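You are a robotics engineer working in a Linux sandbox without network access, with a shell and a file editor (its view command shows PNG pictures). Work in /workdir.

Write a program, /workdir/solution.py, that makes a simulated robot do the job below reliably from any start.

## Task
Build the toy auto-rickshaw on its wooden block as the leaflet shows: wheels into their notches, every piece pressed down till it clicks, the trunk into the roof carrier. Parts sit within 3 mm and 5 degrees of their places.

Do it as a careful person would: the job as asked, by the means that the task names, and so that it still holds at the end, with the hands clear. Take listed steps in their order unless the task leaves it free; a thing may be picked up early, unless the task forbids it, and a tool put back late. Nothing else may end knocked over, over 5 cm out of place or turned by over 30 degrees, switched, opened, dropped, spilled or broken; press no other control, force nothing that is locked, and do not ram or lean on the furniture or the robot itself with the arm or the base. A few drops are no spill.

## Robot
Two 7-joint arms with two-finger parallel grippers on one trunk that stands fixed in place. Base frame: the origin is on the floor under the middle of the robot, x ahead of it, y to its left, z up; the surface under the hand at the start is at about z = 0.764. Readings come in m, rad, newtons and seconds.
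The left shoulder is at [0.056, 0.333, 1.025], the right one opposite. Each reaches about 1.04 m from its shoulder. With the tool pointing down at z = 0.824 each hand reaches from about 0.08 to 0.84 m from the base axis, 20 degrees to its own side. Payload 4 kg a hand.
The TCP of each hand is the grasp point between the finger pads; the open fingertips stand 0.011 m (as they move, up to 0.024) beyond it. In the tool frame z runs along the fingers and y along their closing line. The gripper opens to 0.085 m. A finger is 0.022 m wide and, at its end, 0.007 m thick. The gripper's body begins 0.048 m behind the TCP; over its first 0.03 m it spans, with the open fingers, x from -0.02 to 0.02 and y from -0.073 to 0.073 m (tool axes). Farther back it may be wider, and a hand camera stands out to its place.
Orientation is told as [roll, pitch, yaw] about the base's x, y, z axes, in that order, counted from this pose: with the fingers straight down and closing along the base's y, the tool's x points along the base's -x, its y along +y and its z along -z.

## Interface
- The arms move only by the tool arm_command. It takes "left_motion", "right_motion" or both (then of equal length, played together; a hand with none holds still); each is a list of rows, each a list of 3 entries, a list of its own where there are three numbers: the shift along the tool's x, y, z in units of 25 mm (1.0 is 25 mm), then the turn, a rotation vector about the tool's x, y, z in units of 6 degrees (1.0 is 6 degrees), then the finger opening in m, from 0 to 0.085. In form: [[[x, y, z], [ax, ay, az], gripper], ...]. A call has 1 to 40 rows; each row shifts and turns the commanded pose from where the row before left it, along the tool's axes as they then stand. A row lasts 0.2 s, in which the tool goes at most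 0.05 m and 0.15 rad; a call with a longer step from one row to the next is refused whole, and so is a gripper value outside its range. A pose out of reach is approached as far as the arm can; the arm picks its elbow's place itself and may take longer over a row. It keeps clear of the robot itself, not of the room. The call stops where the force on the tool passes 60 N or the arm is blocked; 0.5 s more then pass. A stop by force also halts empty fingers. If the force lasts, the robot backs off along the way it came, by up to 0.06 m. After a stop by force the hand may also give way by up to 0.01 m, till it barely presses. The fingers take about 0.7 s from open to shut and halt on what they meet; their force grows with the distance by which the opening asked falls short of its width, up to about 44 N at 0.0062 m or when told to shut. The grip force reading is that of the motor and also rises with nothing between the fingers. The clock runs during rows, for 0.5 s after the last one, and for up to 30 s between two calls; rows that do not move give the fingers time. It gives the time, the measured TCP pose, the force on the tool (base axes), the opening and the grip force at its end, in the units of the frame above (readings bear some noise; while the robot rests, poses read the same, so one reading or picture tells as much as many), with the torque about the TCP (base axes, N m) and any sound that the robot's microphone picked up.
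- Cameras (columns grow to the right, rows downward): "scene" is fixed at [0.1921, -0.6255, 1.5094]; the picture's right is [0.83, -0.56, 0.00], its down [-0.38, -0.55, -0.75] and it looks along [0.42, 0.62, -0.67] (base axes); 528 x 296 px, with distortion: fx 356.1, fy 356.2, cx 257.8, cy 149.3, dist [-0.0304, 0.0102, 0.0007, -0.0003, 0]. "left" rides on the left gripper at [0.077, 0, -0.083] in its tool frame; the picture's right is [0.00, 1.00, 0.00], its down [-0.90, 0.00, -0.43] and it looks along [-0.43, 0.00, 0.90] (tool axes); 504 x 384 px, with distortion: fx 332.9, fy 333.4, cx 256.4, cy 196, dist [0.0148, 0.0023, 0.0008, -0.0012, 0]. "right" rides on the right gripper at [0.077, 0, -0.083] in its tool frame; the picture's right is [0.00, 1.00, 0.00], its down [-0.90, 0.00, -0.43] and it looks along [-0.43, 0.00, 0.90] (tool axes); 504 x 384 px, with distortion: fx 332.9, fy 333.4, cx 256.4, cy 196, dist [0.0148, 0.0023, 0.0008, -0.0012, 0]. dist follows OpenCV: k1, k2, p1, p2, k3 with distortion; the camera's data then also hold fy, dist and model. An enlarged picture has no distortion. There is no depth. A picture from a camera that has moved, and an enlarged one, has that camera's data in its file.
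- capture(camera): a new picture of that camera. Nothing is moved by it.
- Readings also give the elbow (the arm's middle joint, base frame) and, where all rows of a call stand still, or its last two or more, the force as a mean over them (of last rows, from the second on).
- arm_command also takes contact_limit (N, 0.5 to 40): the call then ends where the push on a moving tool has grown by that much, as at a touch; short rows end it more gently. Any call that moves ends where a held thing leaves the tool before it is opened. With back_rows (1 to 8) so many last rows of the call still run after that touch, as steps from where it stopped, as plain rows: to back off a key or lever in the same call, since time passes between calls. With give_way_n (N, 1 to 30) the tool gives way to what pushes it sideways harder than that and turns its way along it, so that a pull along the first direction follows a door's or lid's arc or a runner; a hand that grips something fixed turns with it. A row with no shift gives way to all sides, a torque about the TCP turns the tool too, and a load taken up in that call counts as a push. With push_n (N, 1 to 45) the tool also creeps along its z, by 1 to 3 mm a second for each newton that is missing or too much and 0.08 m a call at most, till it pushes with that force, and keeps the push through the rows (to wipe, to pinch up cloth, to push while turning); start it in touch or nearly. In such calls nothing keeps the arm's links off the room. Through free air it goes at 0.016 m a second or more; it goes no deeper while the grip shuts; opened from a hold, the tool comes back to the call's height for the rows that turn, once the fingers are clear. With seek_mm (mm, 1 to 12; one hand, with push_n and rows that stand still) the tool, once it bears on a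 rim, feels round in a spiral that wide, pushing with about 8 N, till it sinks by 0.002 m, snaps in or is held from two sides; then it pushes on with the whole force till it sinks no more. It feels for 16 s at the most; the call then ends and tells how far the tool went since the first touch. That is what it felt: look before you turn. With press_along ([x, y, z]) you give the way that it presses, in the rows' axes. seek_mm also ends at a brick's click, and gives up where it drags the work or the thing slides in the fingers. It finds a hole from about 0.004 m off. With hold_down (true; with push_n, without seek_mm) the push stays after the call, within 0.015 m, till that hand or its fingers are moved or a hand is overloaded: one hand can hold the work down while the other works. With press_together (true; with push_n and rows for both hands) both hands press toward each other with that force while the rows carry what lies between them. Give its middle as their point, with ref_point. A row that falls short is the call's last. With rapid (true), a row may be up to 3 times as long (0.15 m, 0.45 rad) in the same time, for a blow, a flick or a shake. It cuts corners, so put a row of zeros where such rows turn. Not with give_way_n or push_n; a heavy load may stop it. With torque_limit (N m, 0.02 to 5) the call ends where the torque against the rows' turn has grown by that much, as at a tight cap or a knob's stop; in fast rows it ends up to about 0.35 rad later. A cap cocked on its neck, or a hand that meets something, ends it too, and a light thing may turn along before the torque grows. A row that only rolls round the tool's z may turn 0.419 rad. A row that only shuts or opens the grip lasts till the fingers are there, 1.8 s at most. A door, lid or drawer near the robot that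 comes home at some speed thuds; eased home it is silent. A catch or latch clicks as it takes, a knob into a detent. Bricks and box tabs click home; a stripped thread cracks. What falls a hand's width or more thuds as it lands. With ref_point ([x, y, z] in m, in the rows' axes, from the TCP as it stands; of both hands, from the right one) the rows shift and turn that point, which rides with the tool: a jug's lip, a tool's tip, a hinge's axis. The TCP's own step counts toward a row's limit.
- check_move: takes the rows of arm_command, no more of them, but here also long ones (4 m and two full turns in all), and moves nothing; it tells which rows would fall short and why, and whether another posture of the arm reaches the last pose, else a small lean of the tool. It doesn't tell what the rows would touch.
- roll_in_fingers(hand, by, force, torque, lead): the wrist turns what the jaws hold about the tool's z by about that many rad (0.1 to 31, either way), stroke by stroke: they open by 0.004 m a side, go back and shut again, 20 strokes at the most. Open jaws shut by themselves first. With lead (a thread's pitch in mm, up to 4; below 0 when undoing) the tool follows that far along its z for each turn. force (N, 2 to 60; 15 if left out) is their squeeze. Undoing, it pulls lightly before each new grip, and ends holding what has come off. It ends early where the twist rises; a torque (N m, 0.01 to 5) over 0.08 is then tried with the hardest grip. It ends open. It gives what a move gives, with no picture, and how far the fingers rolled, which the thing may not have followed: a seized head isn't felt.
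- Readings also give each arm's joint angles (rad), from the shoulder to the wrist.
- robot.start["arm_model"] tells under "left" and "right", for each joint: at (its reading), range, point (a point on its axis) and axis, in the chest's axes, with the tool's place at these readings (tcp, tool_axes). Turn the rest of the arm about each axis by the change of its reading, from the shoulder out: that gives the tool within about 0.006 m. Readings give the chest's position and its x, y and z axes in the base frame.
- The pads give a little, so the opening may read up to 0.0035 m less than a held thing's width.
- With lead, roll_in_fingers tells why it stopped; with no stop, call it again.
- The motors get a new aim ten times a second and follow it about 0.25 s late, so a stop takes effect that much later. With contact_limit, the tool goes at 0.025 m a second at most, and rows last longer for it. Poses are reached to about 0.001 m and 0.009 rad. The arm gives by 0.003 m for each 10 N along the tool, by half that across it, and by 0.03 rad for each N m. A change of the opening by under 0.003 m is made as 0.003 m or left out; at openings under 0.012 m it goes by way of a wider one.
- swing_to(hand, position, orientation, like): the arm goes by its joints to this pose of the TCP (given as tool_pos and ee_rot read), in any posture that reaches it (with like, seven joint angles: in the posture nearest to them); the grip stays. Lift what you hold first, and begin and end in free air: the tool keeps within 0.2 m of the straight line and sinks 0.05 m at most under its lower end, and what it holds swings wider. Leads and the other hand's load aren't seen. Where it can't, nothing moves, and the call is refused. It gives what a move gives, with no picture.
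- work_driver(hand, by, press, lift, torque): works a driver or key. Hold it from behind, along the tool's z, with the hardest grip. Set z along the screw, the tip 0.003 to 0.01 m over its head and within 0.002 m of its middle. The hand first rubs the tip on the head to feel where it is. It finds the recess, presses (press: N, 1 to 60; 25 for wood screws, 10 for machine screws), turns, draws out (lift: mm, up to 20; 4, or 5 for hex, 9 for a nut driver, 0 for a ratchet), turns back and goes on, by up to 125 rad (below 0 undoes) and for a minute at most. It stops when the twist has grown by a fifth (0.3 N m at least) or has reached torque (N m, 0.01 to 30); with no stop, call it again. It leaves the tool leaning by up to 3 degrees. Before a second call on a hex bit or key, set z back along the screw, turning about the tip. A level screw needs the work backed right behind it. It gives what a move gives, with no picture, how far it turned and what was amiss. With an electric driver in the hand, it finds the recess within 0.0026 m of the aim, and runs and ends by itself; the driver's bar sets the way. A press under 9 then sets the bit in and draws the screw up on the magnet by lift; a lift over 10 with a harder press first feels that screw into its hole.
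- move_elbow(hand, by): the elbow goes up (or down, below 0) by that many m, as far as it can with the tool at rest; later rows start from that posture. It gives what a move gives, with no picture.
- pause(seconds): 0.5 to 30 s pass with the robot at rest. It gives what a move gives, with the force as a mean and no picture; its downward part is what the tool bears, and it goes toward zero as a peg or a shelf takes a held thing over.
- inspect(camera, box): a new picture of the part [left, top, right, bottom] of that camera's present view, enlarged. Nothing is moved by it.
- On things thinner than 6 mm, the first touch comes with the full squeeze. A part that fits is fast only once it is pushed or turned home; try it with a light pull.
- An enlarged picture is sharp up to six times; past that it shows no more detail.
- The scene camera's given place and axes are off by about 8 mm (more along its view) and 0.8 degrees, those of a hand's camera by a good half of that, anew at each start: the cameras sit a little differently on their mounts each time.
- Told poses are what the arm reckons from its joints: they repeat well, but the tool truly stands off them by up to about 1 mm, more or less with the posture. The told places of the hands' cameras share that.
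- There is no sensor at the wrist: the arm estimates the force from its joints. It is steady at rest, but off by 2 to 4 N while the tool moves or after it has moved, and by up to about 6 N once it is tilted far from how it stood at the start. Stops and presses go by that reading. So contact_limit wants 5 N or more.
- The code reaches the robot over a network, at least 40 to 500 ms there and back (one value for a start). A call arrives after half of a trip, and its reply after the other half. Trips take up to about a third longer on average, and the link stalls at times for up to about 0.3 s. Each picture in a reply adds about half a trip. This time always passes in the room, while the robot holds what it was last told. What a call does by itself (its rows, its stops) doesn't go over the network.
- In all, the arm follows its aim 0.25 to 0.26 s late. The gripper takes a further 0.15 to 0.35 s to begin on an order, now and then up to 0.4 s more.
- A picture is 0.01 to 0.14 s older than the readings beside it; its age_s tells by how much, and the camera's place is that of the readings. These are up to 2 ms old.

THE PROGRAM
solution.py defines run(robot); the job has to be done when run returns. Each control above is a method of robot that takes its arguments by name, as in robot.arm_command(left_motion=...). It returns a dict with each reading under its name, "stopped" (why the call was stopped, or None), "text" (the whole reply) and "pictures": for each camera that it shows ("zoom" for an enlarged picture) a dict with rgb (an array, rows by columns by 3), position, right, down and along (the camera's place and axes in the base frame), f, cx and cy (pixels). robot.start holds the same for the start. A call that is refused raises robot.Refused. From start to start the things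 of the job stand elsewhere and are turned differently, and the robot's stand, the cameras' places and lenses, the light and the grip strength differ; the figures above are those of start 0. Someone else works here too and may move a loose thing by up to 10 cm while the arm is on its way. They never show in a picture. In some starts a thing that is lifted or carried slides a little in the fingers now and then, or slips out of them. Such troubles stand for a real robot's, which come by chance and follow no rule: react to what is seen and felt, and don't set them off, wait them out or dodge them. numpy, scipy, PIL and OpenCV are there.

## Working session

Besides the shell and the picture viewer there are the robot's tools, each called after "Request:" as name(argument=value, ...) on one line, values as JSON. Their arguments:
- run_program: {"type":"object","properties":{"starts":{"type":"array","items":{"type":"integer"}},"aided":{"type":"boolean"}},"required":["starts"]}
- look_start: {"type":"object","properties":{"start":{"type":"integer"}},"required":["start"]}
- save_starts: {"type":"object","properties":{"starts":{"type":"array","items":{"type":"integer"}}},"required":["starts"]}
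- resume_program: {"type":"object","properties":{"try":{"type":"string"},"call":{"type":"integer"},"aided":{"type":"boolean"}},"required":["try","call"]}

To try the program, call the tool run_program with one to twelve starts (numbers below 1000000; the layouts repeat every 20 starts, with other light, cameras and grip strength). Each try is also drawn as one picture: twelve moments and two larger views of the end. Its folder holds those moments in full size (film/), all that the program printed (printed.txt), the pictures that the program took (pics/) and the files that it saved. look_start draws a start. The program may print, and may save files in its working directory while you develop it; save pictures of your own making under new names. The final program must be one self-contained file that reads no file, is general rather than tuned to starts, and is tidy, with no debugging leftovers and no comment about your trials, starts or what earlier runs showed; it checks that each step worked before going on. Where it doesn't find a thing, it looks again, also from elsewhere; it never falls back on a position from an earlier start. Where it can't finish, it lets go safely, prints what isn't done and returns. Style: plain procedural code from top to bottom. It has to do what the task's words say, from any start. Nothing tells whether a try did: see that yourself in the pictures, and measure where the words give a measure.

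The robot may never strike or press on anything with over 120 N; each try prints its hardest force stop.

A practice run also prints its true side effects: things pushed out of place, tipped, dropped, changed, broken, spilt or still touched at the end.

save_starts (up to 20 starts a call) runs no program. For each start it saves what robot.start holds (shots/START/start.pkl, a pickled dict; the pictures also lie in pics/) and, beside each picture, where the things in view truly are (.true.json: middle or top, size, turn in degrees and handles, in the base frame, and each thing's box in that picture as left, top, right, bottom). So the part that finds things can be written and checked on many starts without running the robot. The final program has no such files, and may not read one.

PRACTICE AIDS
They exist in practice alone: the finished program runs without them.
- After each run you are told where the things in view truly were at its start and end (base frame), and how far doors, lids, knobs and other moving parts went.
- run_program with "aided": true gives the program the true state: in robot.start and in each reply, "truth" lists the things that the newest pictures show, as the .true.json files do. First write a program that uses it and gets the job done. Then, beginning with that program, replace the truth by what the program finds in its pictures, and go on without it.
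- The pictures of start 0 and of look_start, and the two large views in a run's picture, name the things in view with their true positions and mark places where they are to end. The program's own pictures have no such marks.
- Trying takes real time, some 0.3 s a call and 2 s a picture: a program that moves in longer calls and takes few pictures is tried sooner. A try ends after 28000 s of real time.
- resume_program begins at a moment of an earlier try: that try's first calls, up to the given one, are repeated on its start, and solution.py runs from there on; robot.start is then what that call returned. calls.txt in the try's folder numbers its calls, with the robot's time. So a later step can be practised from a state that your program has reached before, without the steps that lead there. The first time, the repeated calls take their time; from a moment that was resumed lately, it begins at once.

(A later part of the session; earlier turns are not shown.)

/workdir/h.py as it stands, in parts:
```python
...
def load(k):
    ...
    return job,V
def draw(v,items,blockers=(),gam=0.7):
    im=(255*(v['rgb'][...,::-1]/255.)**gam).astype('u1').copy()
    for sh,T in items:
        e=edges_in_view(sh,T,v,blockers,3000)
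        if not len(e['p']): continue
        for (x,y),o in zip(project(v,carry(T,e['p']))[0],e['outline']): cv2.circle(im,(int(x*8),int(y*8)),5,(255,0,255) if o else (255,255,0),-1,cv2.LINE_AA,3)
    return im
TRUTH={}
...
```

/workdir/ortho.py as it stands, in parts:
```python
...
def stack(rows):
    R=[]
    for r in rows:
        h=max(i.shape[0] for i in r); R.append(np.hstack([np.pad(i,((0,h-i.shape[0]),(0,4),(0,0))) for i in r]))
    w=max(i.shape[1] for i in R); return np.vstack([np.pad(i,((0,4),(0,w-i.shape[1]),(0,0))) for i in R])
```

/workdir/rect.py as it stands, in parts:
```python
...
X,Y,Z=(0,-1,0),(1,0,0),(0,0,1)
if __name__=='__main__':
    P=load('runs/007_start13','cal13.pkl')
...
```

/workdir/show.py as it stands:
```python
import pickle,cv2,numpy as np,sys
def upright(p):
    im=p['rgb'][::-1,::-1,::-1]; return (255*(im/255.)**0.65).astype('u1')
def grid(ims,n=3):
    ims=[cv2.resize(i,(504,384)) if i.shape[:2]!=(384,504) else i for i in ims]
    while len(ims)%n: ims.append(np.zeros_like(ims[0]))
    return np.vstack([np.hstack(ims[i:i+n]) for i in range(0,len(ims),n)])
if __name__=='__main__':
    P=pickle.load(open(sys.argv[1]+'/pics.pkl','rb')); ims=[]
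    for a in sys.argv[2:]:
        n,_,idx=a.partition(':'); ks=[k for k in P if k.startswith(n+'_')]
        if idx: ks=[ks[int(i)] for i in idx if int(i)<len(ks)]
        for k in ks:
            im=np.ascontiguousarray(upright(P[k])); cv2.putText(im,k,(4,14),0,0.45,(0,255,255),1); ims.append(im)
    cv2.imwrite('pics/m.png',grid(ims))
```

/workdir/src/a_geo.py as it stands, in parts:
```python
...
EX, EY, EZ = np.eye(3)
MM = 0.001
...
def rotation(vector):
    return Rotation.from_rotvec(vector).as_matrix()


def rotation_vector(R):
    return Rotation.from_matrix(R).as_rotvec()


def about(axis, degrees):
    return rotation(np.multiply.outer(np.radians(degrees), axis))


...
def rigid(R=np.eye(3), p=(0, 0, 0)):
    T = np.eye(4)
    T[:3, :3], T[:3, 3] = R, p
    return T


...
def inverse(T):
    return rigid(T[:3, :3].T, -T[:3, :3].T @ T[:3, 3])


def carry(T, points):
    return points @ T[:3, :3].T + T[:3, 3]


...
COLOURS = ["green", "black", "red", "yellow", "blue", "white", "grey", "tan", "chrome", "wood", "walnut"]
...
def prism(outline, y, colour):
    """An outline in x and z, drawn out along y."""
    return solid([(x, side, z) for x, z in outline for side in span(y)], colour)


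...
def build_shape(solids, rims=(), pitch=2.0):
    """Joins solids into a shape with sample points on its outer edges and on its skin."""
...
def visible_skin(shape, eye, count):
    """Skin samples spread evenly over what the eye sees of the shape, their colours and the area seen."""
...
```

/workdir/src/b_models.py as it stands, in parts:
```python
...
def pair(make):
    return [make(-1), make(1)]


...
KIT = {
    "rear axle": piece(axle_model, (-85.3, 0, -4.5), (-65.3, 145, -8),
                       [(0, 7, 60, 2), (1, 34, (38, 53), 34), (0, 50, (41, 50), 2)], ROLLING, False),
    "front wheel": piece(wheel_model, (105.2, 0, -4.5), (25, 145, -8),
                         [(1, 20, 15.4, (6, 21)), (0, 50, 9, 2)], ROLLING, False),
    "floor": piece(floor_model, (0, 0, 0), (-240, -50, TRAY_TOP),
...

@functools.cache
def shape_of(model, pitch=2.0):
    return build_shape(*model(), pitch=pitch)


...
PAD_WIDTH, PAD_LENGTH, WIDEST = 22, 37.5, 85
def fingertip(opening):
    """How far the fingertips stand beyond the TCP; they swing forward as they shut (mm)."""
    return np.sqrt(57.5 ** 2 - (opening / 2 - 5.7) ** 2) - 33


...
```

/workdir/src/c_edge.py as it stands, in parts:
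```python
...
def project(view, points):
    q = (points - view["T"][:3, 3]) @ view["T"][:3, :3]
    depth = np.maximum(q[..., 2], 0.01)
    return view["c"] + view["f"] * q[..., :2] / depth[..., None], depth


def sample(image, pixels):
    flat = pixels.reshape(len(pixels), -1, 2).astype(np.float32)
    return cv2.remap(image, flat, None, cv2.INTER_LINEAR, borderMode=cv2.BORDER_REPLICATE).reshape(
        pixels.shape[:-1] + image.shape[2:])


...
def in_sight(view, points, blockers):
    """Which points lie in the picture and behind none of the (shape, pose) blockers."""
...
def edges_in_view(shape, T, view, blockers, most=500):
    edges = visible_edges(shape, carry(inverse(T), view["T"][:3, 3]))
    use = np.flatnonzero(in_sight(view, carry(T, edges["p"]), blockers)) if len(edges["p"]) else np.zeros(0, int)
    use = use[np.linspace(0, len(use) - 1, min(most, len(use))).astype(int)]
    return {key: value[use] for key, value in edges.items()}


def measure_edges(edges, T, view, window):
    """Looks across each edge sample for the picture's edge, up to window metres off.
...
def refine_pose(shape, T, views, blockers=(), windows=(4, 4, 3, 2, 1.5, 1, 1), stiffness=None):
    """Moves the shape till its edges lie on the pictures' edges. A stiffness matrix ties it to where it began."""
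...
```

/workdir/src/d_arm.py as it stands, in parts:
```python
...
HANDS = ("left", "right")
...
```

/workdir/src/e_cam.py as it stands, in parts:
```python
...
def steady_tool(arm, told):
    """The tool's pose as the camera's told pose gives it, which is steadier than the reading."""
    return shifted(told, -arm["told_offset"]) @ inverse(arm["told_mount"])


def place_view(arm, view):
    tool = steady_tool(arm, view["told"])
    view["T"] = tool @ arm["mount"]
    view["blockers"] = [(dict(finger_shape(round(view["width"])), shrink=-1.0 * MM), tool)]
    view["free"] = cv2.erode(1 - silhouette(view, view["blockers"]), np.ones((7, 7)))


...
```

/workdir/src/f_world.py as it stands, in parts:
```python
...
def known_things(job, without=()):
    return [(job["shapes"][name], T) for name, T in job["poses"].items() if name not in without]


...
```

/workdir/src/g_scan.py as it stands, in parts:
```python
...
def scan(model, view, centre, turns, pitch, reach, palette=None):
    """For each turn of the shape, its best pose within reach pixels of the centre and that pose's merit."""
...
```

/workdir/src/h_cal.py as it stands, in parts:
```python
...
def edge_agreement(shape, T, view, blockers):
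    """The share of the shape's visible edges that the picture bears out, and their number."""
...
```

View /workdir/pics/m.png

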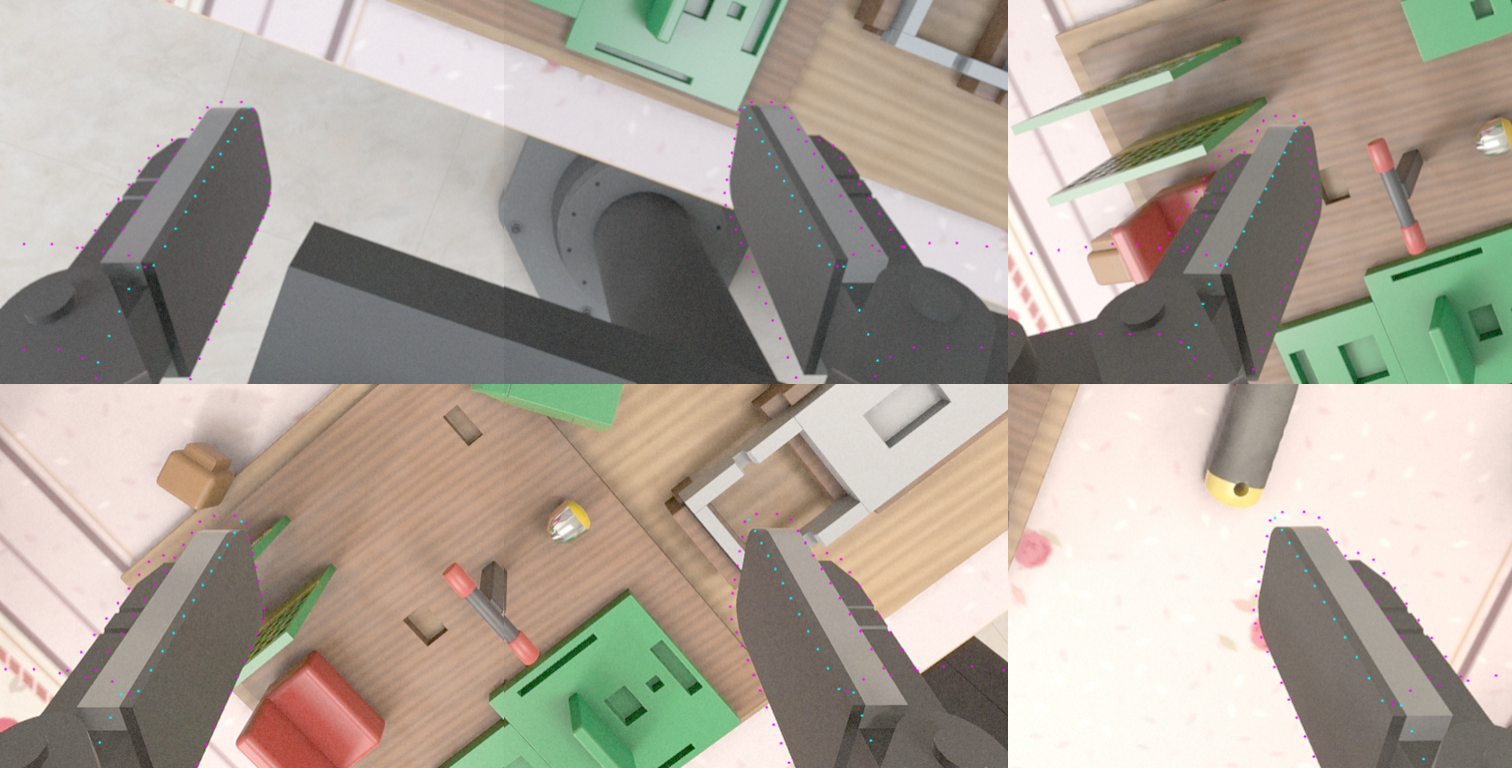

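```bash
cd /workdir && cat > t3.py <<'EOF'
from h import *
def pads(y0=42.7,t=7.0,tip=11.0,L=37.5,w=11.0,r=3.0,sides=(-1,1)):
    out=[(s*(w-r+r*np.cos(a)),tip-r+r*np.sin(a)) for s in(-1,1) for a in np.radians([0,30,60,90])]+[(-w,tip-L),(w,tip-L)]
    return [prism(out,(s*y0,s*(y0+t)),'black') for s in sides],[]
if __name__=='__main__':
    job,V=load(7); ims=[]
    for n in('surveyleft3/01','surveyright2/11'):
        v=V[n]; tool=v['blockers'][0][1]; v['blockers']=[]; sh=build_shape(*pads(),pitch=1.0)
        T=refine_pose(sh,tool,[V[n]],(),(3,2,1.5,1,0.7,0.7),np.diag([0,0,0,1e12,1e12,1e12])); print((inverse(tool)@T)[:3,3]*1000)
        im=(255*(v['rgb'][...,::-1]/255.)**0.45).astype('u1'); im=cv2.resize(im,None,fx=3,fy=3,interpolation=cv2.INTER_CUBIC)
        e=edges_in_view(sh,T,v,[],3000)
        for (x,y) in project(v,carry(T,e['p']))[0]: cv2.circle(im,(int((x*3+1)*8),int((y*3+1)*8)),9,(255,0,255),-1,cv2.LINE_AA,3)
        ims.append(im[230:,200:950] if '01' in n else im[230:,650:1400])
    cv2.imwrite('pics/m.png',np.hstack(ims))
EOF
python t3.py
```

```text
[-1.92 -0.6   1.01]
[-1.88  1.03  1.29]
```

View /workdir/pics/m.png

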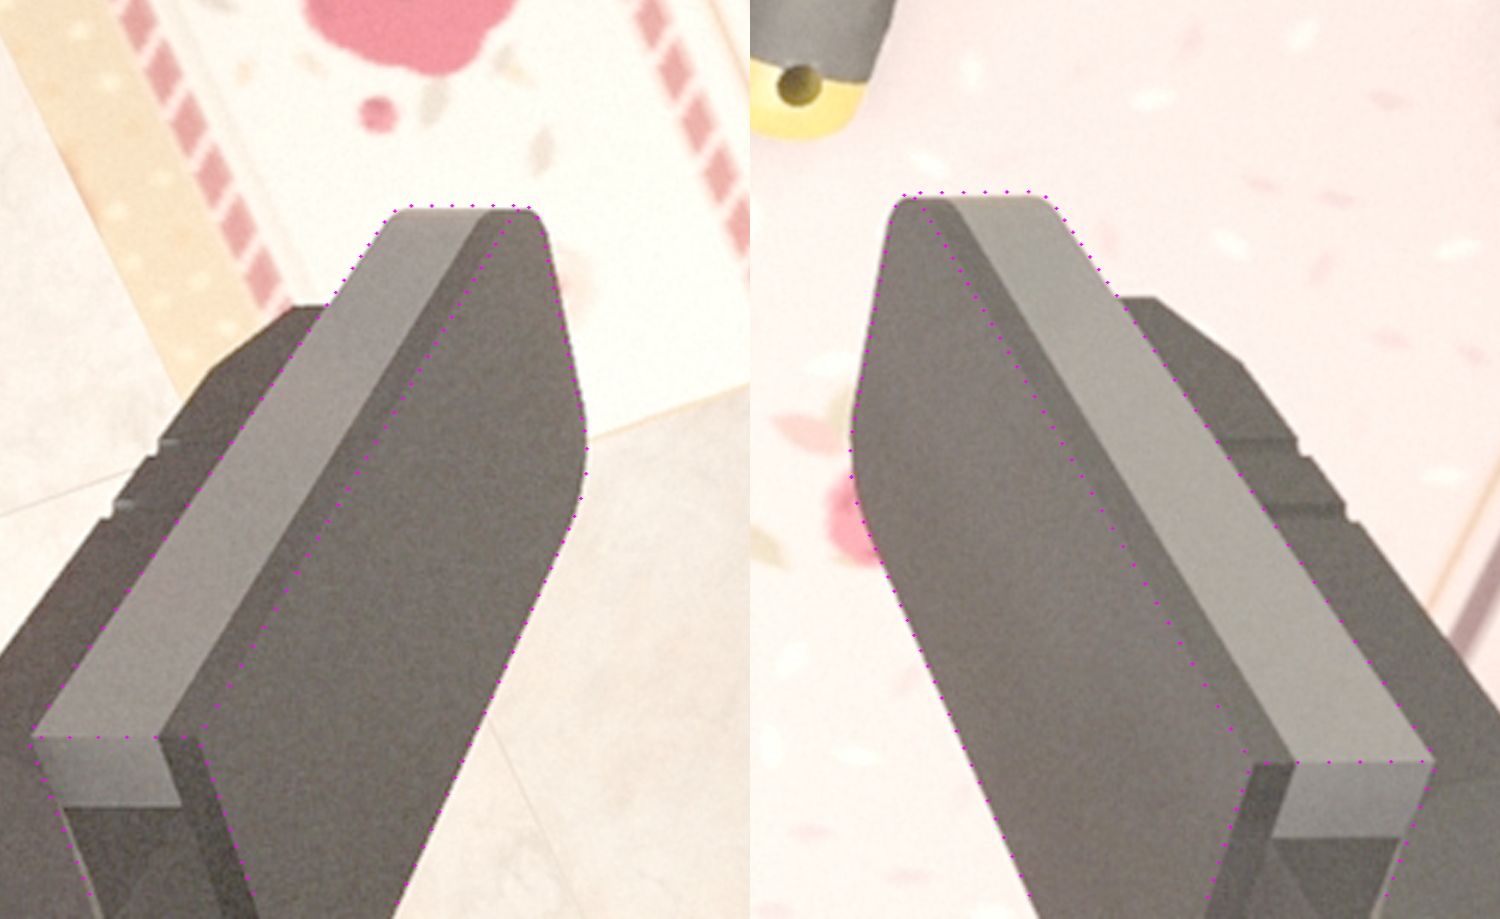

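```bash
cd /workdir && cat > t4.py <<'EOF'
from h import *
def pads(y0=42.7,t=7.0,tip=11.0,L=37.5,w=11.0,r=3.6,sides=(-1,1),sil=1.8):
    out=[(s*(w-r+r*np.cos(a)),tip-r+r*np.sin(a)) for s in(-1,1) for a in np.radians([0,30,60,90])]+[(-w,tip-L),(w,tip-L)]
    return [x for s in sides for x in (prism(out,(s*y0,s*(y0+sil)),'black'),prism(out,(s*(y0+sil),s*(y0+t)),'grey'))],[]
S={s:build_shape(*pads(sides=s),pitch=1.5) for s in((-1,),(1,),(-1,1))}
R=[]
for k in range(20):
    job,V=load(k)
    for h in HANDS:
        vs=[dict(v,T=job[h]['mount'],blockers=[]) for n,v in V.items() if n.startswith('survey'+h) and n[-2:] in('01','11')][:6]
        r=[]
        for s in S:
            T=refine_pose(S[s],np.eye(4),vs,(),(4,3,2,1.5,1,0.7,0.5,0.5),np.diag([0,0,0,1e12,1e12,1e12])); r+=[*T[:3,3]*1000]
        r+=[np.mean([edge_agreement(S[s],T,v,[])[0] for v in vs]),vs[0]['width']]; R.append(r)
R=np.array(R); print(R[:,6:].T); print(np.median(R,0)); print(R.std(0)); print(np.median(R[:,3:6]-R[:,:3],0),(R[:,3:6]-R[:,:3]).std(0))
EOF
python t4.py
```

```text
[[-1.16 -0.81  0.03 -0.72 -0.34 -0.27  0.98 -0.1  -0.65 -1.24  0.37 -0.07 -0.4  -0.52 -0.54 -0.66 -0.79 -0.11 -0.07 -0.96 -0.86 -1.07  0.92 -0.9  -0.73 -1.23 -1.34 -0.28  0.45 -1.2  -1.09
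  -0.06  0.67 -0.1  -0.85 -0.94  0.13 -0.02 -1.23 -0.61]
 [ 0.44 -0.03  0.73  0.25 -0.39 -0.46  1.41  0.61 -0.39  0.16  0.48  1.95 -0.05  0.17  0.45  0.13  0.31 -0.2   0.74  0.36 -1.2  -0.25  0.18  0.7  -0.75  0.47  0.24 -0.04  2.    0.27  0.05
   0.53  0.37  0.15 -0.26  0.2   1.23  0.13  0.72 -0.02]
 [-0.13  1.14 -0.1  -0.08  0.03 -0.15  0.15  0.41  0.22  0.65  1.77  1.8  -0.05  0.23 -0.15  0.32 -0.28  0.38 -0.25  0.29 -0.62 -0.02  0.99  0.66 -0.26 -0.5   0.84  0.42 -0.7  -1.51 -0.45
  -0.15  0.12  0.16 -0.05  0.55  1.79  1.81  0.19  0.36]
 [ 0.88  0.76  0.89  0.86  0.86  0.89  0.84  0.82  0.77  0.8   0.79  0.77  0.88  0.83  0.87  0.84  0.87  0.82  0.86  0.79  0.82  0.82  0.84  0.84  0.85  0.83  0.84  0.87  0.81  0.89  0.86
   0.82  0.87  0.87  0.83  0.84  0.82  0.79  0.84  0.83]
 [85.   85.   85.   85.   85.   85.   85.   85.   85.   85.   85.   85.   85.   85.   85.   85.   85.   85.   85.   85.   85.   85.   85.   85.   85.   85.   85.   85.   85.   85.   85.
  85.   85.   85.   85.   85.   85.   85.   85.   85.  ]]
[-1.57 -0.51  1.34 -1.63  0.93  1.21 -0.58  0.22  0.15  0.84 85.  ]
[0.66 0.69 0.71 0.59 0.68 0.94 0.6  0.61 0.7  0.03 0.  ]
[ 0.02  1.52 -0.01] [0.42 0.23 0.82]
```

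```bash
cd /workdir && python - <<'EOF'
s=open('src/b_models.py').read()
s=s.replace('''@functools.cache
def finger_shape(''','''def open_pads_model():
    tip = fingertip(WIDEST)
    outline = [(s * (7.4 + 3.6 * np.cos(a)), tip - 3.6 + 3.6 * np.sin(a)) for s in (-1, 1) for a in np.radians([0, 30, 60, 90])]
    outline += pair(lambda s: (s * PAD_WIDTH / 2, tip - PAD_LENGTH))
    return [*pair(lambda s: prism(outline, (s * 42.7, s * 44.5), "black")),
            *pair(lambda s: prism(outline, (s * 44.5, s * 49.7), "grey"))], []


@functools.cache
def finger_shape(''')
open('src/b_models.py','w').write(s)
EOF
cat > src/h_cal.py <<'EOF'
# ---------------------------------------------------------------- calibrating the hand cameras

def edge_agreement(shape, T, view, blockers):
    """The share of the shape's visible edges that the picture bears out, and their number."""
    edges = edges_in_view(shape, T, view, blockers, 300)
    if len(edges["p"]) < 8:
        return 0.0, 0
    _, _, gap, strength, scale = measure_edges(edges, T, view, 2 * MM)
    hit = strength * np.exp(-0.5 * (gap / np.maximum(0.5 * MM, 0.8 / scale)) ** 2)
    return hit.sum() / np.where(edges["soft"], 0.15, 1.0).sum(), len(hit)


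def solve_mounts(job, marks):
    """Sets the frame's pose and the cameras' mounts so that each mark falls where its camera saw it.

    A mark is (hand, tool pose, points of the frame, the same in the camera); with no tool pose they are the hand's own."""
    start = job["poses"]["frame"]

    def unpack(x):
        changes = [rigid(rotation(y[3:]), y[:3]) for y in x.reshape(3, 6)]
        return start @ changes[2], {hand: job[hand]["told_mount"] @ change for hand, change in zip(HANDS, changes)}

    def misses(x):
        frame, mounts = unpack(x)
        result = [x[:12] / np.tile(np.repeat([0.006, 0.01], 3), 2)]
        for hand, tool, points, seen in marks:
            q = carry(inverse(mounts[hand]) if tool is None else inverse(tool @ mounts[hand]) @ frame, points)
            result.append((q[:, :2] * seen[:, 2:] / q[:, 2:] - seen[:, :2]).ravel() / MM)
        return np.concatenate(result)

    fit = least_squares(misses, np.zeros(18), loss="soft_l1", f_scale=0.5, x_scale=MM)
    job["poses"]["frame"], mounts = unpack(fit.x)
    for hand in HANDS:
        job[hand]["mount"] = mounts[hand]
    return np.median(np.abs(fit.fun[12:]))


def calibrate(job, frame_views, pad_views):
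    """Finds how the cameras truly sit from pictures of the frame and of the open fingers; tells whether all agree."""
    frame, pads = job["shapes"]["frame"], shape_of(open_pads_model, 1.5)
    for round_ in range(4):
        block, marks = [(job["shapes"]["board"], job["poses"]["frame"])], []
        for view in frame_views:
            T = job["poses"]["frame"]
            if round_ == 0:
                turns = about(EZ, np.arange(-4, 5)) @ T[:3, :3]
                poses, merit = scan(frame_model, view, carry(T, frame["middle"]), turns, 1.5 * MM, 14)
                T = poses[merit.argmax()]
            T = refine_pose(frame, T, [view], block, (3, 2, 1.5, 1, 1, 1))
            if edge_agreement(frame, T, view, block)[0] > 0.35:
                points = edges_in_view(frame, T, view, [], 60)["p"]
                tool = steady_tool(job[view["hand"]], view["told"])
                marks.append((view["hand"], tool, points, carry(inverse(view["T"]) @ T, points)))
        enough = all(sum(mark[0] == hand for mark in marks) >= 3 for hand in HANDS)
        for hand in HANDS if round_ > 1 else ():
            views = [dict(view, T=job[hand]["mount"], blockers=[]) for view in pad_views if view["hand"] == hand]
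            T = refine_pose(pads, np.eye(4), views, (), (3, 2, 1.5, 1, 0.7, 0.5), np.diag([0, 0, 0, 1e12, 1e12, 1e12]))
            if views and edge_agreement(pads, T, views[0], [])[0] > 0.4:
                points = edges_in_view(pads, T, views[0], [])["p"]
                marks += [(hand, None, points, carry(inverse(views[0]["T"]) @ T, points))] * 3
        miss = solve_mounts(job, marks)
        for view in frame_views + pad_views:
            place_view(job[view["hand"]], view)
    job["miss"] = miss
    return enough and miss < 1.0
EOF
cat > t2.py <<'EOF'
from h import *
for f in glob.glob('cache/cal*.pkl'): os.remove(f)
for k in range(20):
    job,V=load(k); v=V['first/full']; t=time.time()
    poses,m=scan(frame_model,v,np.array([0.55,0,0.797]),about(EZ,np.arange(0,360,3)),3*MM,55)
    job['poses']['frame']=poses[m.argmax()]
    ok=calibrate(job,[v for n,v in V.items() if n.startswith('cal')],[v for n,v in V.items() if n.startswith('survey') and n.endswith('full')])
    F=job['poses']['frame']; D=inverse(job['F'])@F
    job['poses']['board']=F
    print(k,ok,'res %.2f'%job['miss'],D[:3,3]*1000,np.degrees(rotation_vector(D[:3,:3])),*[(inverse(job[h]['told_mount'])@job[h]['mount'])[:3,3]*1000 for h in HANDS],'%.1fs'%(time.time()-t))
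    pickle.dump(dict(poses=job['poses'],**{h:job[h]['mount'] for h in HANDS}),open(f'cache/cal{k}.pkl','wb'))
EOF
python t2.py
```

```text
0 True res 0.02 [-0.43  0.23  0.  ] [0.11 0.12 0.2 ] [-1.09 -0.86  2.18] [ 3.38  5.12 -6.93] 4.0s
1 True res 0.01 [ 0.41  0.08 -0.02] [ 0.17 -0.16  0.2 ] [-0.84  2.12  3.83] [ 2.52 -0.82  1.61] 3.0s
2 True res 0.01 [-0.05  0.2  -0.14] [ 0.02  0.11 -0.41] [-0.81 -0.94  4.08] [4.46 3.53 6.78] 3.2s
3 True res 0.01 [-0.27  0.56  0.05] [0.21 0.02 0.66] [-2.66  5.06  5.76] [-5.24 -1.05 -2.44] 3.4s
4 True res 0.02 [-0.24 -0.13  0.06] [ 0.29  0.16 -0.49] [-0.66  3.65 -3.65] [4.6  3.64 3.5 ] 3.3s
5 True res 0.02 [ 0.62  0.25 -1.26] [-0.17 -0.48  0.78] [ 1.16  2.07 -4.38] [-4.96 -2.53 -3.16] 3.5s
6 True res 0.00 [ 0.24 -0.42 -0.22] [ 0.01  0.05 -0.12] [ 4.44 -2.76  5.35] [-1.27  1.59 -2.83] 3.3s
7 True res 0.01 [-0.22  0.11  0.12] [ 0.2 -0.  -0. ] [ 2.69 -2.11 -0.5 ] [ 1.95 -0.7   5.34] 3.5s
8 True res 0.01 [-0.13  0.23 -0.18] [ 0.06  0.18 -0.12] [-2.02 -4.05 -3.37] [-5.52  0.22  4.2 ] 3.3s
9 True res 0.01 [-0.17 -0.43  0.22] [0.04 0.04 0.64] [-0.23 -7.89  1.85] [ 3.19 -2.15 -2.53] 3.5s
10 True res 0.02 [-0.19  0.13  0.27] [ 0.07  0.17 -0.76] [-1.47  0.94 -7.08] [ 3.3  -2.   -1.81] 3.4s
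11 True res 0.02 [-0.12  0.3  -0.33] [ 0.02 -0.01  0.08] [ 1.75  0.12 -5.76] [-2.32 -1.24 -3.95] 3.5s
12 True res 0.02 [0.15 0.01 0.22] [ 0.03 -0.05 -0.37] [-0.74 -1.01 -0.11] [-3.29 -2.27  4.77] 3.4s
13 True res 0.01 [-0.4  -0.45  0.02] [ 0.06  0.04 -0.02] [-0.42 -6.54 -4.13] [-1.46  2.23  0.63] 3.2s
14 True res 0.04 [-0.36 -0.33  0.73] [-0.31 -0.03 -0.34] [ -4.04  -1.53 -11.56] [ 2.31 -1.68  6.49] 3.6s
15 True res 0.01 [-0.21  0.51  0.05] [0.18 0.06 0.  ] [-1.3  -3.97  3.41] [ -8.28  -1.38 -11.68] 3.6s
16 True res 0.00 [ 0.55  0.07 -0.02] [ 0.14 -0.14  0.1 ] [-1.53 -4.22  6.42] [-0.21 -3.68  1.47] 3.3s
17 True res 0.01 [-0.79  0.18 -0.29] [ 0.26  0.16 -0.02] [ 2.19 -3.01 -8.56] [2.44 0.68 7.54] 3.0s
18 True res 0.02 [-0.52  0.98 -0.64] [ 0.08 -0.1   0.7 ] [1.93 2.25 1.57] [-0.5  1.   1.5] 3.1s
19 True res 0.01 [ 0.05  0.01 -0.51] [ 0.06 -0.06  0.47] [-0.45 -1.92  0.44] [ 0.85 -4.18 -4.38] 3.1s
```

```bash
cd /workdir && cat >> h.py <<'EOF'
NAMES={'rear axle':'rear axle','front wheel':'front wheel','floor':'toy floor','mudguard':'front mudguard','headlamp':'toy headlamp','driver seat':'driver seat','passenger seat':'passenger seat','handlebar':'toy handlebar','rear shell':'rear shell','cowl':'front cowl','windscreen':'toy windscreen','right door':'grille door','left door':'grille door','canopy':'toy canopy','roof carrier':'roof carrier','trunk':'toy trunk'}
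def in_pocket(job,k,n):
    P=job['F']@KIT[n]['pocket']; c=carry(P,job['shapes'][n]['middle'])
    return any(np.linalg.norm(np.array(t[:3])-c)<0.004 and abs(t[6]+90)<3 and t[7]<5 for t in TRUTH.get((NAMES[n],k),[]))
EOF
cat > t5.py <<'EOF'
from h import *
out={}
for k in range(20):
    job,V=load(k); F=job['F']; job['poses']['board']=F
    P={n:F@KIT[n]['pocket'] for n in KIT if in_pocket(job,k,n)}; job['poses'].update(P)
    line=[]
    for n,T in P.items():
        sh=job['shapes'][n]; h='left' if KIT[n]['pocket'][0,3]<0 else 'right'
        vs=[v for m,v in V.items() if m.startswith('survey'+h) and not m.endswith('full')]
        U=refine_pose(sh,T,vs,known_things(job,[n]),(4,3,2,1.5,1,1),np.diag([0,0,1e7,1e6,1e6,0])); job['poses'][n]=U
        d=(carry(U,sh['middle'])-carry(T,sh['middle']))*1000
        line.append('%s(%.1f %.1f %.1f|%.1f)'%(n[:2]+n[-2:],*d,np.degrees(rotation_vector(U[:3,:3]@T[:3,:3].T))[2]))
    print(k,' '.join(line[:7]))
    S=[]
    for m,v in V.items():
        for n,T in job['poses'].items():
            sh=job['shapes'][n]; p,c,_=visible_skin(sh,carry(inverse(T),v['T'][:3,3]),200 if n!='board' else 600)
            if n=='board': p=p; 
            w=carry(T,p); s=in_sight(v,w,known_things(job,[n]))
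            if s.sum()>5:
                px=project(v,w[s])[0]; S.append((m,n,c[s],sample(v['image'],px[:,None])[:,0]))
    out[k]=S
pickle.dump(out,open('cache/colours.pkl','wb'))
EOF
time python t5.py
```

```text
0 rele(0.2 1.5 0.1|0.0) flor(-0.1 0.1 1.2|-0.0) hemp(-0.0 0.4 0.2|-2.2) haar(-0.0 0.3 0.3|0.1) rell(0.6 1.1 1.1|0.0) wien(1.2 0.2 0.5|0.2) rior(-0.2 0.9 -0.3|-0.5)
1 flor(0.1 -1.1 2.2|0.2) hemp(-0.2 -0.1 -0.2|0.6) paat(-0.6 -0.7 0.6|0.3) haar(-0.6 0.1 -0.0|0.2) rell(0.3 0.1 0.3|-0.2) cowl(0.9 -0.8 -0.6|0.1) wien(-0.3 -1.0 -0.0|-0.2)
2 rele(-0.3 1.2 -0.5|-0.2) flor(0.9 0.9 1.2|-0.3) hemp(-1.1 -0.1 -0.5|1.7) drat(1.2 0.8 0.2|-4.1) paat(-0.1 -0.0 0.3|-0.6) haar(0.6 0.0 0.2|-0.5) rell(-0.3 0.1 0.2|-0.1)
3 rele(1.3 -0.7 0.6|0.7) flor(-0.3 -0.9 0.5|-0.8) paat(0.9 0.7 -0.1|1.0) haar(-1.0 0.5 0.7|0.5) rell(0.8 0.7 0.3|0.5) wien(-0.6 -0.4 0.1|0.6) rior(0.0 1.4 0.1|-2.0)
4 rele(-0.8 0.1 0.9|-0.7) flor(0.1 0.8 1.6|0.7) hemp(-0.3 1.2 -0.3|2.0) drat(1.0 1.5 0.4|-0.7) haar(1.2 0.4 -0.5|-0.7) rell(-0.2 0.0 -0.7|-0.9) cowl(0.4 0.8 0.1|-0.5)
5 rele(0.6 0.4 -0.5|-0.3) flor(0.3 -2.1 0.6|0.5) murd(-0.3 -1.3 -0.1|0.4) hemp(0.6 -0.8 -0.2|-3.0) drat(0.4 -0.6 -0.4|0.7) haar(0.6 -0.4 0.3|0.5) rell(0.2 -0.4 -1.0|-0.0)
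6 rele(-1.1 0.4 -0.3|0.1) flor(-0.8 -0.1 1.5|-0.0) hemp(-1.0 -0.3 0.3|1.1) paat(-0.5 -0.5 -0.0|-0.8) haar(-0.9 -0.5 -0.2|-0.0) rell(-1.1 0.6 -0.3|-0.1) wien(-0.6 -0.1 -0.2|-0.1)
7 rele(-0.4 0.6 0.2|-0.0) flor(-0.3 -0.3 1.5|0.0) hemp(-0.5 -0.5 0.4|-0.1) paat(-0.5 -0.4 0.7|-0.1) haar(-0.6 -0.4 0.7|-0.2) rell(0.5 0.1 0.1|-0.3) cowl(0.4 -0.1 1.0|-0.0)
8 flor(-0.3 0.8 1.1|-0.0) paat(0.0 0.5 1.0|-0.1) haar(-0.5 0.6 0.1|-0.1) rell(0.4 1.1 0.3|-0.1) cowl(0.0 0.3 0.7|-0.1) wien(-0.0 0.3 0.7|-0.1) rior(-0.0 0.6 0.2|0.5)
9 rele(-0.9 0.6 0.1|-0.3) flor(-0.2 -1.0 2.2|0.6) hemp(0.9 0.1 0.3|-3.4) paat(-1.3 0.2 0.2|0.4) haar(0.6 -0.5 0.7|-1.1) rell(-0.7 0.7 0.3|0.9) cowl(0.8 -0.2 0.6|0.8)
10 rele(-1.2 1.6 -0.4|0.2) flor(0.4 1.6 1.1|0.6) hemp(0.4 -0.3 0.0|-0.1) drat(-1.0 0.3 0.7|-0.8) paat(-0.5 -0.5 -0.4|-0.9) haar(1.0 -0.0 0.2|-0.9) rell(0.1 1.4 -0.1|-0.9)
11 flor(1.0 -0.3 0.7|-0.1) hemp(1.2 -0.6 0.1|-0.9) haar(0.9 -0.1 0.3|-0.0) rell(0.1 0.6 0.4|-0.1) wien(0.2 -0.2 0.1|0.1) rior(1.1 -0.1 -0.5|-0.1) leor(1.0 -0.1 -0.1|-0.0)
12 rele(-0.5 0.3 0.1|0.2) flor(-0.3 0.3 0.8|-0.4) hemp(-0.2 -0.3 0.1|4.8) drat(1.1 0.1 0.0|-2.5) paat(-0.1 -0.7 0.7|-0.4) haar(-0.1 -0.0 -0.6|-0.4) rell(-0.5 0.6 -0.2|-0.3)
13 rele(-0.4 1.4 -0.2|0.1) flor(-0.5 0.7 1.9|-0.0) murd(-0.5 0.6 0.5|0.1) hemp(-0.6 0.6 0.4|1.1) drat(-0.7 0.7 0.8|0.2) paat(-0.7 0.7 1.2|-0.3) haar(-0.9 0.7 0.6|-0.1)
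14 rele(0.0 -1.7 0.6|0.4) flor(0.8 -1.6 1.0|-0.2) murd(0.2 -2.8 0.6|-0.2) hemp(0.6 -1.6 -0.2|1.9) paat(0.9 -2.3 -0.1|-0.7) haar(0.2 -2.4 -0.3|-0.2) rell(-0.5 1.2 -1.3|-0.2)
15 rele(-0.1 1.2 -0.5|0.0) flor(-0.2 0.4 1.6|0.0) hemp(-0.4 0.5 0.6|0.4) paat(-0.1 0.3 1.1|-0.1) haar(-0.4 0.4 0.7|-0.0) rell(1.2 0.5 0.2|0.0) wien(1.1 -0.3 0.1|-0.1)
16 rele(0.0 0.7 -0.7|0.0) flor(-0.1 -0.8 0.9|0.0) hemp(0.2 -0.8 0.3|0.2) paat(-0.3 -0.5 0.1|0.1) haar(-0.1 -0.6 0.5|0.1) rell(0.3 0.2 0.9|0.2) cowl(0.2 -0.8 1.1|0.0)
17 rele(0.4 1.5 -0.3|-0.1) flor(-0.1 1.5 0.8|0.0) murd(-0.5 1.0 1.1|0.1) hemp(-0.6 1.0 -0.4|2.1) drat(-0.4 1.4 0.5|0.1) paat(-0.4 1.1 0.8|-0.4) haar(-0.1 1.4 -0.1|-0.0)
18 rele(1.4 -0.4 -0.2|-0.4) flor(-0.1 -0.4 -0.0|-0.7) hemp(-0.3 0.6 0.1|-0.4) drat(-1.6 1.0 -0.1|0.7) paat(0.6 0.8 0.1|0.9) haar(-1.1 0.2 0.2|-1.9) rell(1.7 -0.3 0.0|0.6)
19 rele(0.2 0.6 0.1|0.3) flor(0.7 -0.7 1.5|0.5) murd(-0.7 -0.6 0.3|0.6) hemp(1.1 -0.0 0.4|-4.3) paat(-0.4 0.3 0.4|0.4) haar(1.1 -0.2 -0.6|-0.3) rell(0.3 0.1 0.2|0.4)
real	1m1.477s
user	0m58.473s
sys	0m0.559s
```

```bash
cd /workdir && cat > t6.py <<'EOF'
from h import *
C=pickle.load(open('cache/colours.pkl','rb'))
# per picture medians per class
from collections import defaultdict
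M=defaultdict(dict)
for k,S in C.items():
    D=defaultdict(list)
    for m,n,c,x in S:
        for q in set(c): D[m,COLOURS[q]].append(x[c==q])
    for (m,q),x in D.items():
        x=np.vstack(x)
        if len(x)>=15: M[k,m][q]=np.median(x,0)
for k in (0,3,7,14):
    for h in HANDS:
        print(k,h,'grey',*[M[a]['grey'] for a in M if a[0]==k and h in a[1] and 'grey' in M[a]][:9])
        print(k,h,'walnut',*[M[a]['walnut'] for a in M if a[0]==k and h in a[1] and 'walnut' in M[a]][:9])
for ref in('grey','walnut','wood'):
  print('ref',ref)
  for q in COLOURS:
    x=np.array([m[q]-m[ref] for m in M.values() if q in m and ref in m])
    if len(x): print('  ',q,len(x),np.median(x,0),x.std(0))
for q in COLOURS:
    x=np.array([m[q] for m in M.values() if q in m])
    if len(x): print(q,len(x),np.median(x,0),x.std(0))
EOF
python t6.py
```

```text
0 left grey [5.14 0.05 0.1 ] [5.   0.05 0.1 ] [5.03 0.04 0.1 ] [5.18 0.05 0.1 ] [5.07 0.04 0.1 ] [5.16 0.05 0.1 ] [5.15 0.04 0.09] [5.23 0.05 0.1 ] [5.24 0.05 0.1 ]
0 left walnut [4.48 0.46 0.51] [4.44 0.5  0.58] [4.36 0.56 0.68] [4.47 0.54 0.6 ] [4.42 0.45 0.49] [4.56 0.49 0.54] [4.57 0.5  0.56] [4.58 0.46 0.49] [4.66 0.47 0.53]
0 right grey [ 4.95 -0.01  0.03] [ 5.07 -0.01  0.03] [ 4.89 -0.01  0.03] [ 5.12 -0.01  0.02] [ 5.08 -0.01  0.03] [ 4.9  -0.01  0.03] [ 4.86 -0.01  0.03] [ 4.97 -0.01  0.03] [ 4.97 -0.01  0.03]
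0 right walnut [4.37 0.45 0.51] [4.27 0.39 0.43] [4.35 0.45 0.51] [4.47 0.49 0.56] [4.46 0.43 0.5 ] [4.43 0.46 0.52] [4.44 0.46 0.52] [4.47 0.42 0.46] [4.43 0.43 0.47]
3 left grey [ 5.12 -0.1  -0.08] [ 4.86 -0.11 -0.09] [ 4.92 -0.11 -0.09] [ 5.02 -0.1  -0.09] [ 5.05 -0.1  -0.09] [ 5.07 -0.1  -0.09] [ 5.09 -0.11 -0.09] [ 5.21 -0.1  -0.08] [ 5.11 -0.1  -0.08]
3 left walnut [4.41 0.3  0.28] [4.23 0.38 0.41] [4.28 0.41 0.46] [4.29 0.35 0.39] [4.41 0.3  0.31] [4.41 0.35 0.36] [4.44 0.35 0.37] [4.41 0.33 0.33] [4.49 0.33 0.34]
3 right grey [ 4.81 -0.11 -0.09] [ 4.89 -0.1  -0.09] [ 4.92 -0.1  -0.1 ] [ 4.95 -0.11 -0.1 ] [ 4.98 -0.1  -0.09] [ 4.85 -0.11 -0.08] [ 5.01 -0.11 -0.09] [ 4.93 -0.11 -0.08] [ 4.96 -0.11 -0.1 ]
3 right walnut [4.3  0.38 0.38] [4.28 0.34 0.34] [4.26 0.39 0.44] [4.39 0.4  0.45] [4.41 0.37 0.4 ] [4.51 0.37 0.4 ] [4.43 0.37 0.39] [4.48 0.32 0.33] [4.4  0.32 0.34]
7 left grey [5.31 0.06 0.08] [5.05 0.06 0.08] [5.17 0.06 0.08] [5.2  0.06 0.08] [5.18 0.06 0.08] [5.26 0.06 0.08] [5.23 0.06 0.08] [5.23 0.06 0.08] [5.18 0.07 0.08]
7 left walnut [4.64 0.48 0.47] [4.42 0.54 0.57] [4.5  0.57 0.64] [4.5  0.54 0.58] [4.58 0.47 0.46] [4.56 0.52 0.54] [4.55 0.53 0.55] [4.57 0.5  0.5 ] [4.51 0.51 0.51]
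7 right grey [5.27 0.06 0.09] [5.34 0.05 0.09] [5.23 0.06 0.09] [5.39 0.05 0.09] [5.27 0.06 0.09] [5.28 0.05 0.09] [5.2  0.05 0.09] [5.24 0.05 0.09] [5.18 0.05 0.08]
7 right walnut [4.62 0.54 0.58] [4.7  0.47 0.49] [4.61 0.53 0.55] [4.74 0.55 0.61] [4.82 0.51 0.55] [4.77 0.53 0.57] [4.71 0.48 0.51] [4.72 0.5  0.52] [4.76 0.48 0.5 ]
14 left grey [ 5.12 -0.02 -0.  ] [ 5.03 -0.02  0.01] [ 4.84 -0.02  0.  ] [ 5.05 -0.02 -0.  ] [ 5.11 -0.02 -0.  ] [ 5.07 -0.02 -0.  ] [ 5.09 -0.03 -0.01] [ 5.06 -0.02 -0.  ] [ 5.14 -0.02 -0.  ]
14 left walnut [4.47 0.4  0.42] [4.46 0.41 0.44] [4.37 0.5  0.59] [4.36 0.48 0.54] [4.59 0.36 0.36] [4.49 0.41 0.43] [4.45 0.42 0.44] [4.74 0.38 0.38] [4.43 0.4  0.42]
14 right grey [5.06 0.04 0.1 ] [5.12 0.05 0.1 ] [4.9  0.04 0.11] [4.99 0.03 0.09] [5.04 0.04 0.09] [4.97 0.04 0.1 ] [4.96 0.04 0.1 ] [4.93 0.04 0.1 ] [4.99 0.04 0.1 ]
14 right walnut [4.38 0.53 0.62] [4.15 0.43 0.46] [4.37 0.5  0.56] [4.29 0.54 0.64] [4.33 0.5  0.57] [4.39 0.51 0.58] [4.38 0.49 0.56] [4.52 0.49 0.55] [4.34 0.45 0.51]
ref grey
   green 253 [-0.69 -0.87  0.19] [0.39 0.22 0.08]
   black 413 [-1.07  0.09  0.08] [0.29 0.06 0.06]
   red 115 [-0.68  1.28  0.62] [0.3  0.11 0.06]
   yellow 249 [-0.74  0.43  1.43] [0.16 0.07 0.39]
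   blue 36 [-0.43 -0.47 -0.67] [0.32 0.07 0.06]
   white 98 [0.13 0.02 0.02] [0.21 0.04 0.03]
   grey 533 [0. 0. 0.] [0. 0. 0.]
   tan 36 [-0.25  0.52  0.61] [0.24 0.05 0.09]
   chrome 228 [-0.3   0.09  0.14] [0.23 0.09 0.13]
   wood 531 [-0.31  0.39  0.51] [0.19 0.02 0.03]
   walnut 457 [-0.62  0.44  0.44] [0.2  0.04 0.06]
ref walnut
   green 486 [-0.21 -1.21 -0.21] [0.29 0.25 0.11]
   black 590 [-0.39 -0.36 -0.37] [0.2  0.07 0.07]
   red 218 [-0.13  0.85  0.18] [0.19 0.13 0.08]
   yellow 299 [-0.15 -0.04  0.87] [0.2  0.1  0.41]
   blue 93 [ 0.18 -0.89 -1.08] [0.25 0.13 0.13]
   white 115 [ 0.75 -0.43 -0.43] [0.16 0.05 0.04]
   grey 457 [ 0.62 -0.44 -0.44] [0.2  0.04 0.06]
   tan 67 [0.26 0.09 0.17] [0.15 0.03 0.07]
   chrome 271 [ 0.3  -0.35 -0.29] [0.17 0.09 0.12]
   wood 605 [ 0.28 -0.06  0.06] [0.1  0.03 0.04]
   walnut 744 [0. 0. 0.] [0. 0. 0.]
ref wood
   green 392 [-0.4  -1.17 -0.29] [0.26 0.23 0.1 ]
   black 550 [-0.66 -0.3  -0.44] [0.21 0.06 0.06]
   red 168 [-0.33  0.88  0.11] [0.17 0.1  0.05]
   yellow 306 [-0.47  0.03  0.8 ] [0.18 0.1  0.41]
   blue 61 [-0.12 -0.83 -1.15] [0.24 0.12 0.12]
   white 120 [ 0.45 -0.36 -0.49] [0.11 0.04 0.02]
   grey 531 [ 0.31 -0.39 -0.51] [0.19 0.02 0.03]
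   tan 56 [0.08 0.14 0.1 ] [0.2  0.04 0.08]
   chrome 284 [ 0.07 -0.29 -0.36] [0.21 0.09 0.12]
   wood 722 [0. 0. 0.] [0. 0. 0.]
   walnut 605 [-0.28  0.06 -0.06] [0.1  0.03 0.04]
green 543 [ 4.27 -0.77  0.27] [0.31 0.25 0.12]
black 658 [4.06 0.09 0.1 ] [0.24 0.08 0.08]
red 218 [4.33 1.29 0.66] [0.2  0.13 0.09]
yellow 316 [4.22 0.4  1.33] [0.2  0.12 0.43]
blue 100 [ 4.59 -0.48 -0.62] [0.27 0.11 0.11]
white 135 [ 5.17 -0.01  0.03] [0.19 0.07 0.05]
grey 533 [ 5.   -0.    0.03] [0.21 0.05 0.06]
tan 67 [4.76 0.52 0.64] [0.17 0.06 0.11]
chrome 292 [4.74 0.1  0.2 ] [0.21 0.1  0.14]
wood 722 [4.7  0.38 0.54] [0.13 0.05 0.06]
walnut 744 [4.43 0.43 0.47] [0.13 0.06 0.08]
```

```bash
cd /workdir && python - <<'EOF'
import cv2,numpy as np
ims=[cv2.imread(f'shots/{k}/pics/000_scene.png') for k in (1,2,3,5,6,8,10,11,12,15,16,19)]
cv2.imwrite('pics/m.png',np.vstack([np.hstack(ims[i:i+3]) for i in range(0,12,3)]))
EOF
```

```text
(no output)
```

View /workdir/pics/m.png

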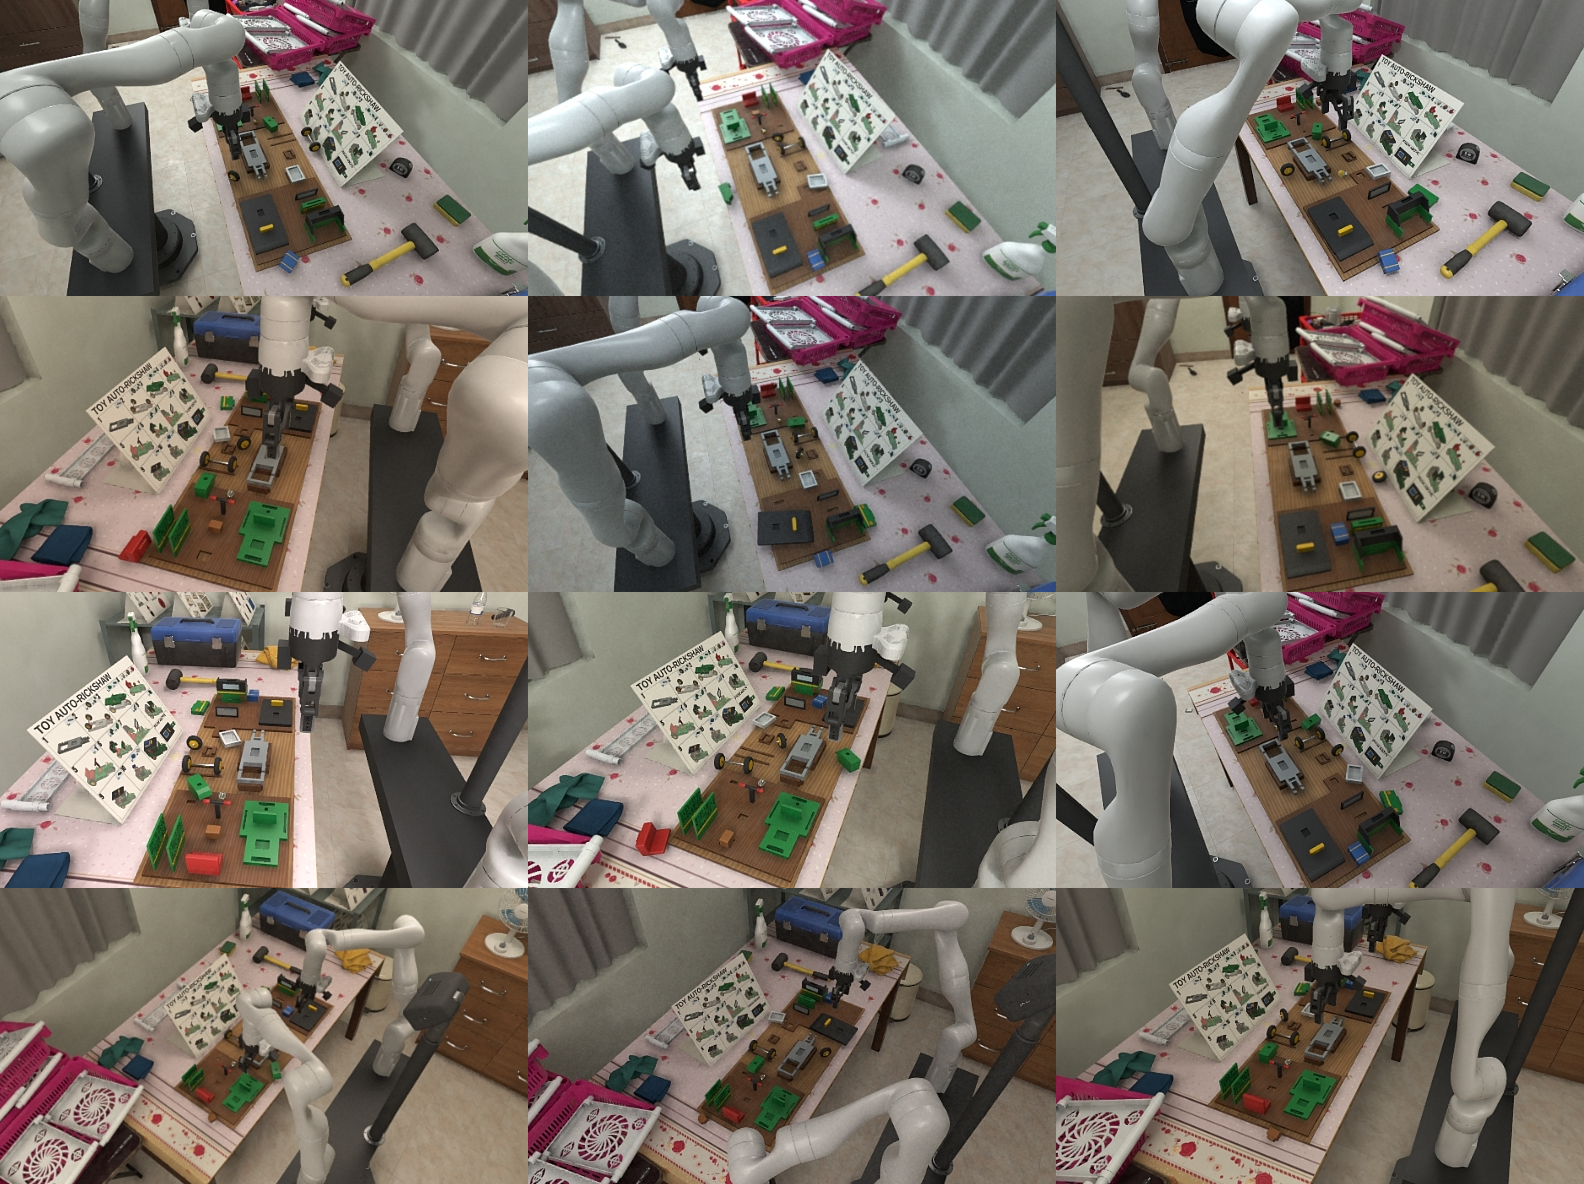

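```bash
cd /workdir && cat > t7.py <<'EOF'
from h import *
ims=[]
for k in range(20):
    job,V=load(k); F=job['F']
    X,Y=np.meshgrid(np.arange(-250,250,1.35),np.arange(420,170,-1.35)); W=carry(F,np.stack([X,Y,0*X-41],-1)*MM)
    im=np.zeros(X.shape+(3,),'u1'); best=np.full(X.shape,9e9)
    for n,v in V.items():
        if n.endswith('full'):
            px=project(v,W)[0]; ok=((px>0)&(px<v['size']-1)).all(2)&(sample(v['free'],px)>0); d=np.linalg.norm(W-v['T'][:3,3],axis=2)
            u=ok&(d<best); im[u]=sample(v['rgb'],px)[u]; best[u]=d[u]
    im=im[...,::-1].copy()
    for y in(210,250,300): cv2.line(im,(0,int((420-y)/1.35)),(12,int((420-y)/1.35)),(0,0,255),1)
    for x in(-200,-100,0,100,200):
        for y in(250,300): cv2.circle(im,(int((x+250)/1.35),int((420-y)/1.35)),2,(255,0,0),-1)
    cv2.putText(im,str(k),(4,14),0,0.5,(0,255,255),2); ims.append(im)
cv2.imwrite('pics/m.png',np.vstack([np.hstack(ims[i:i+4]) for i in range(0,20,4)]))
EOF
python t7.py
```

```text
(no output)
```

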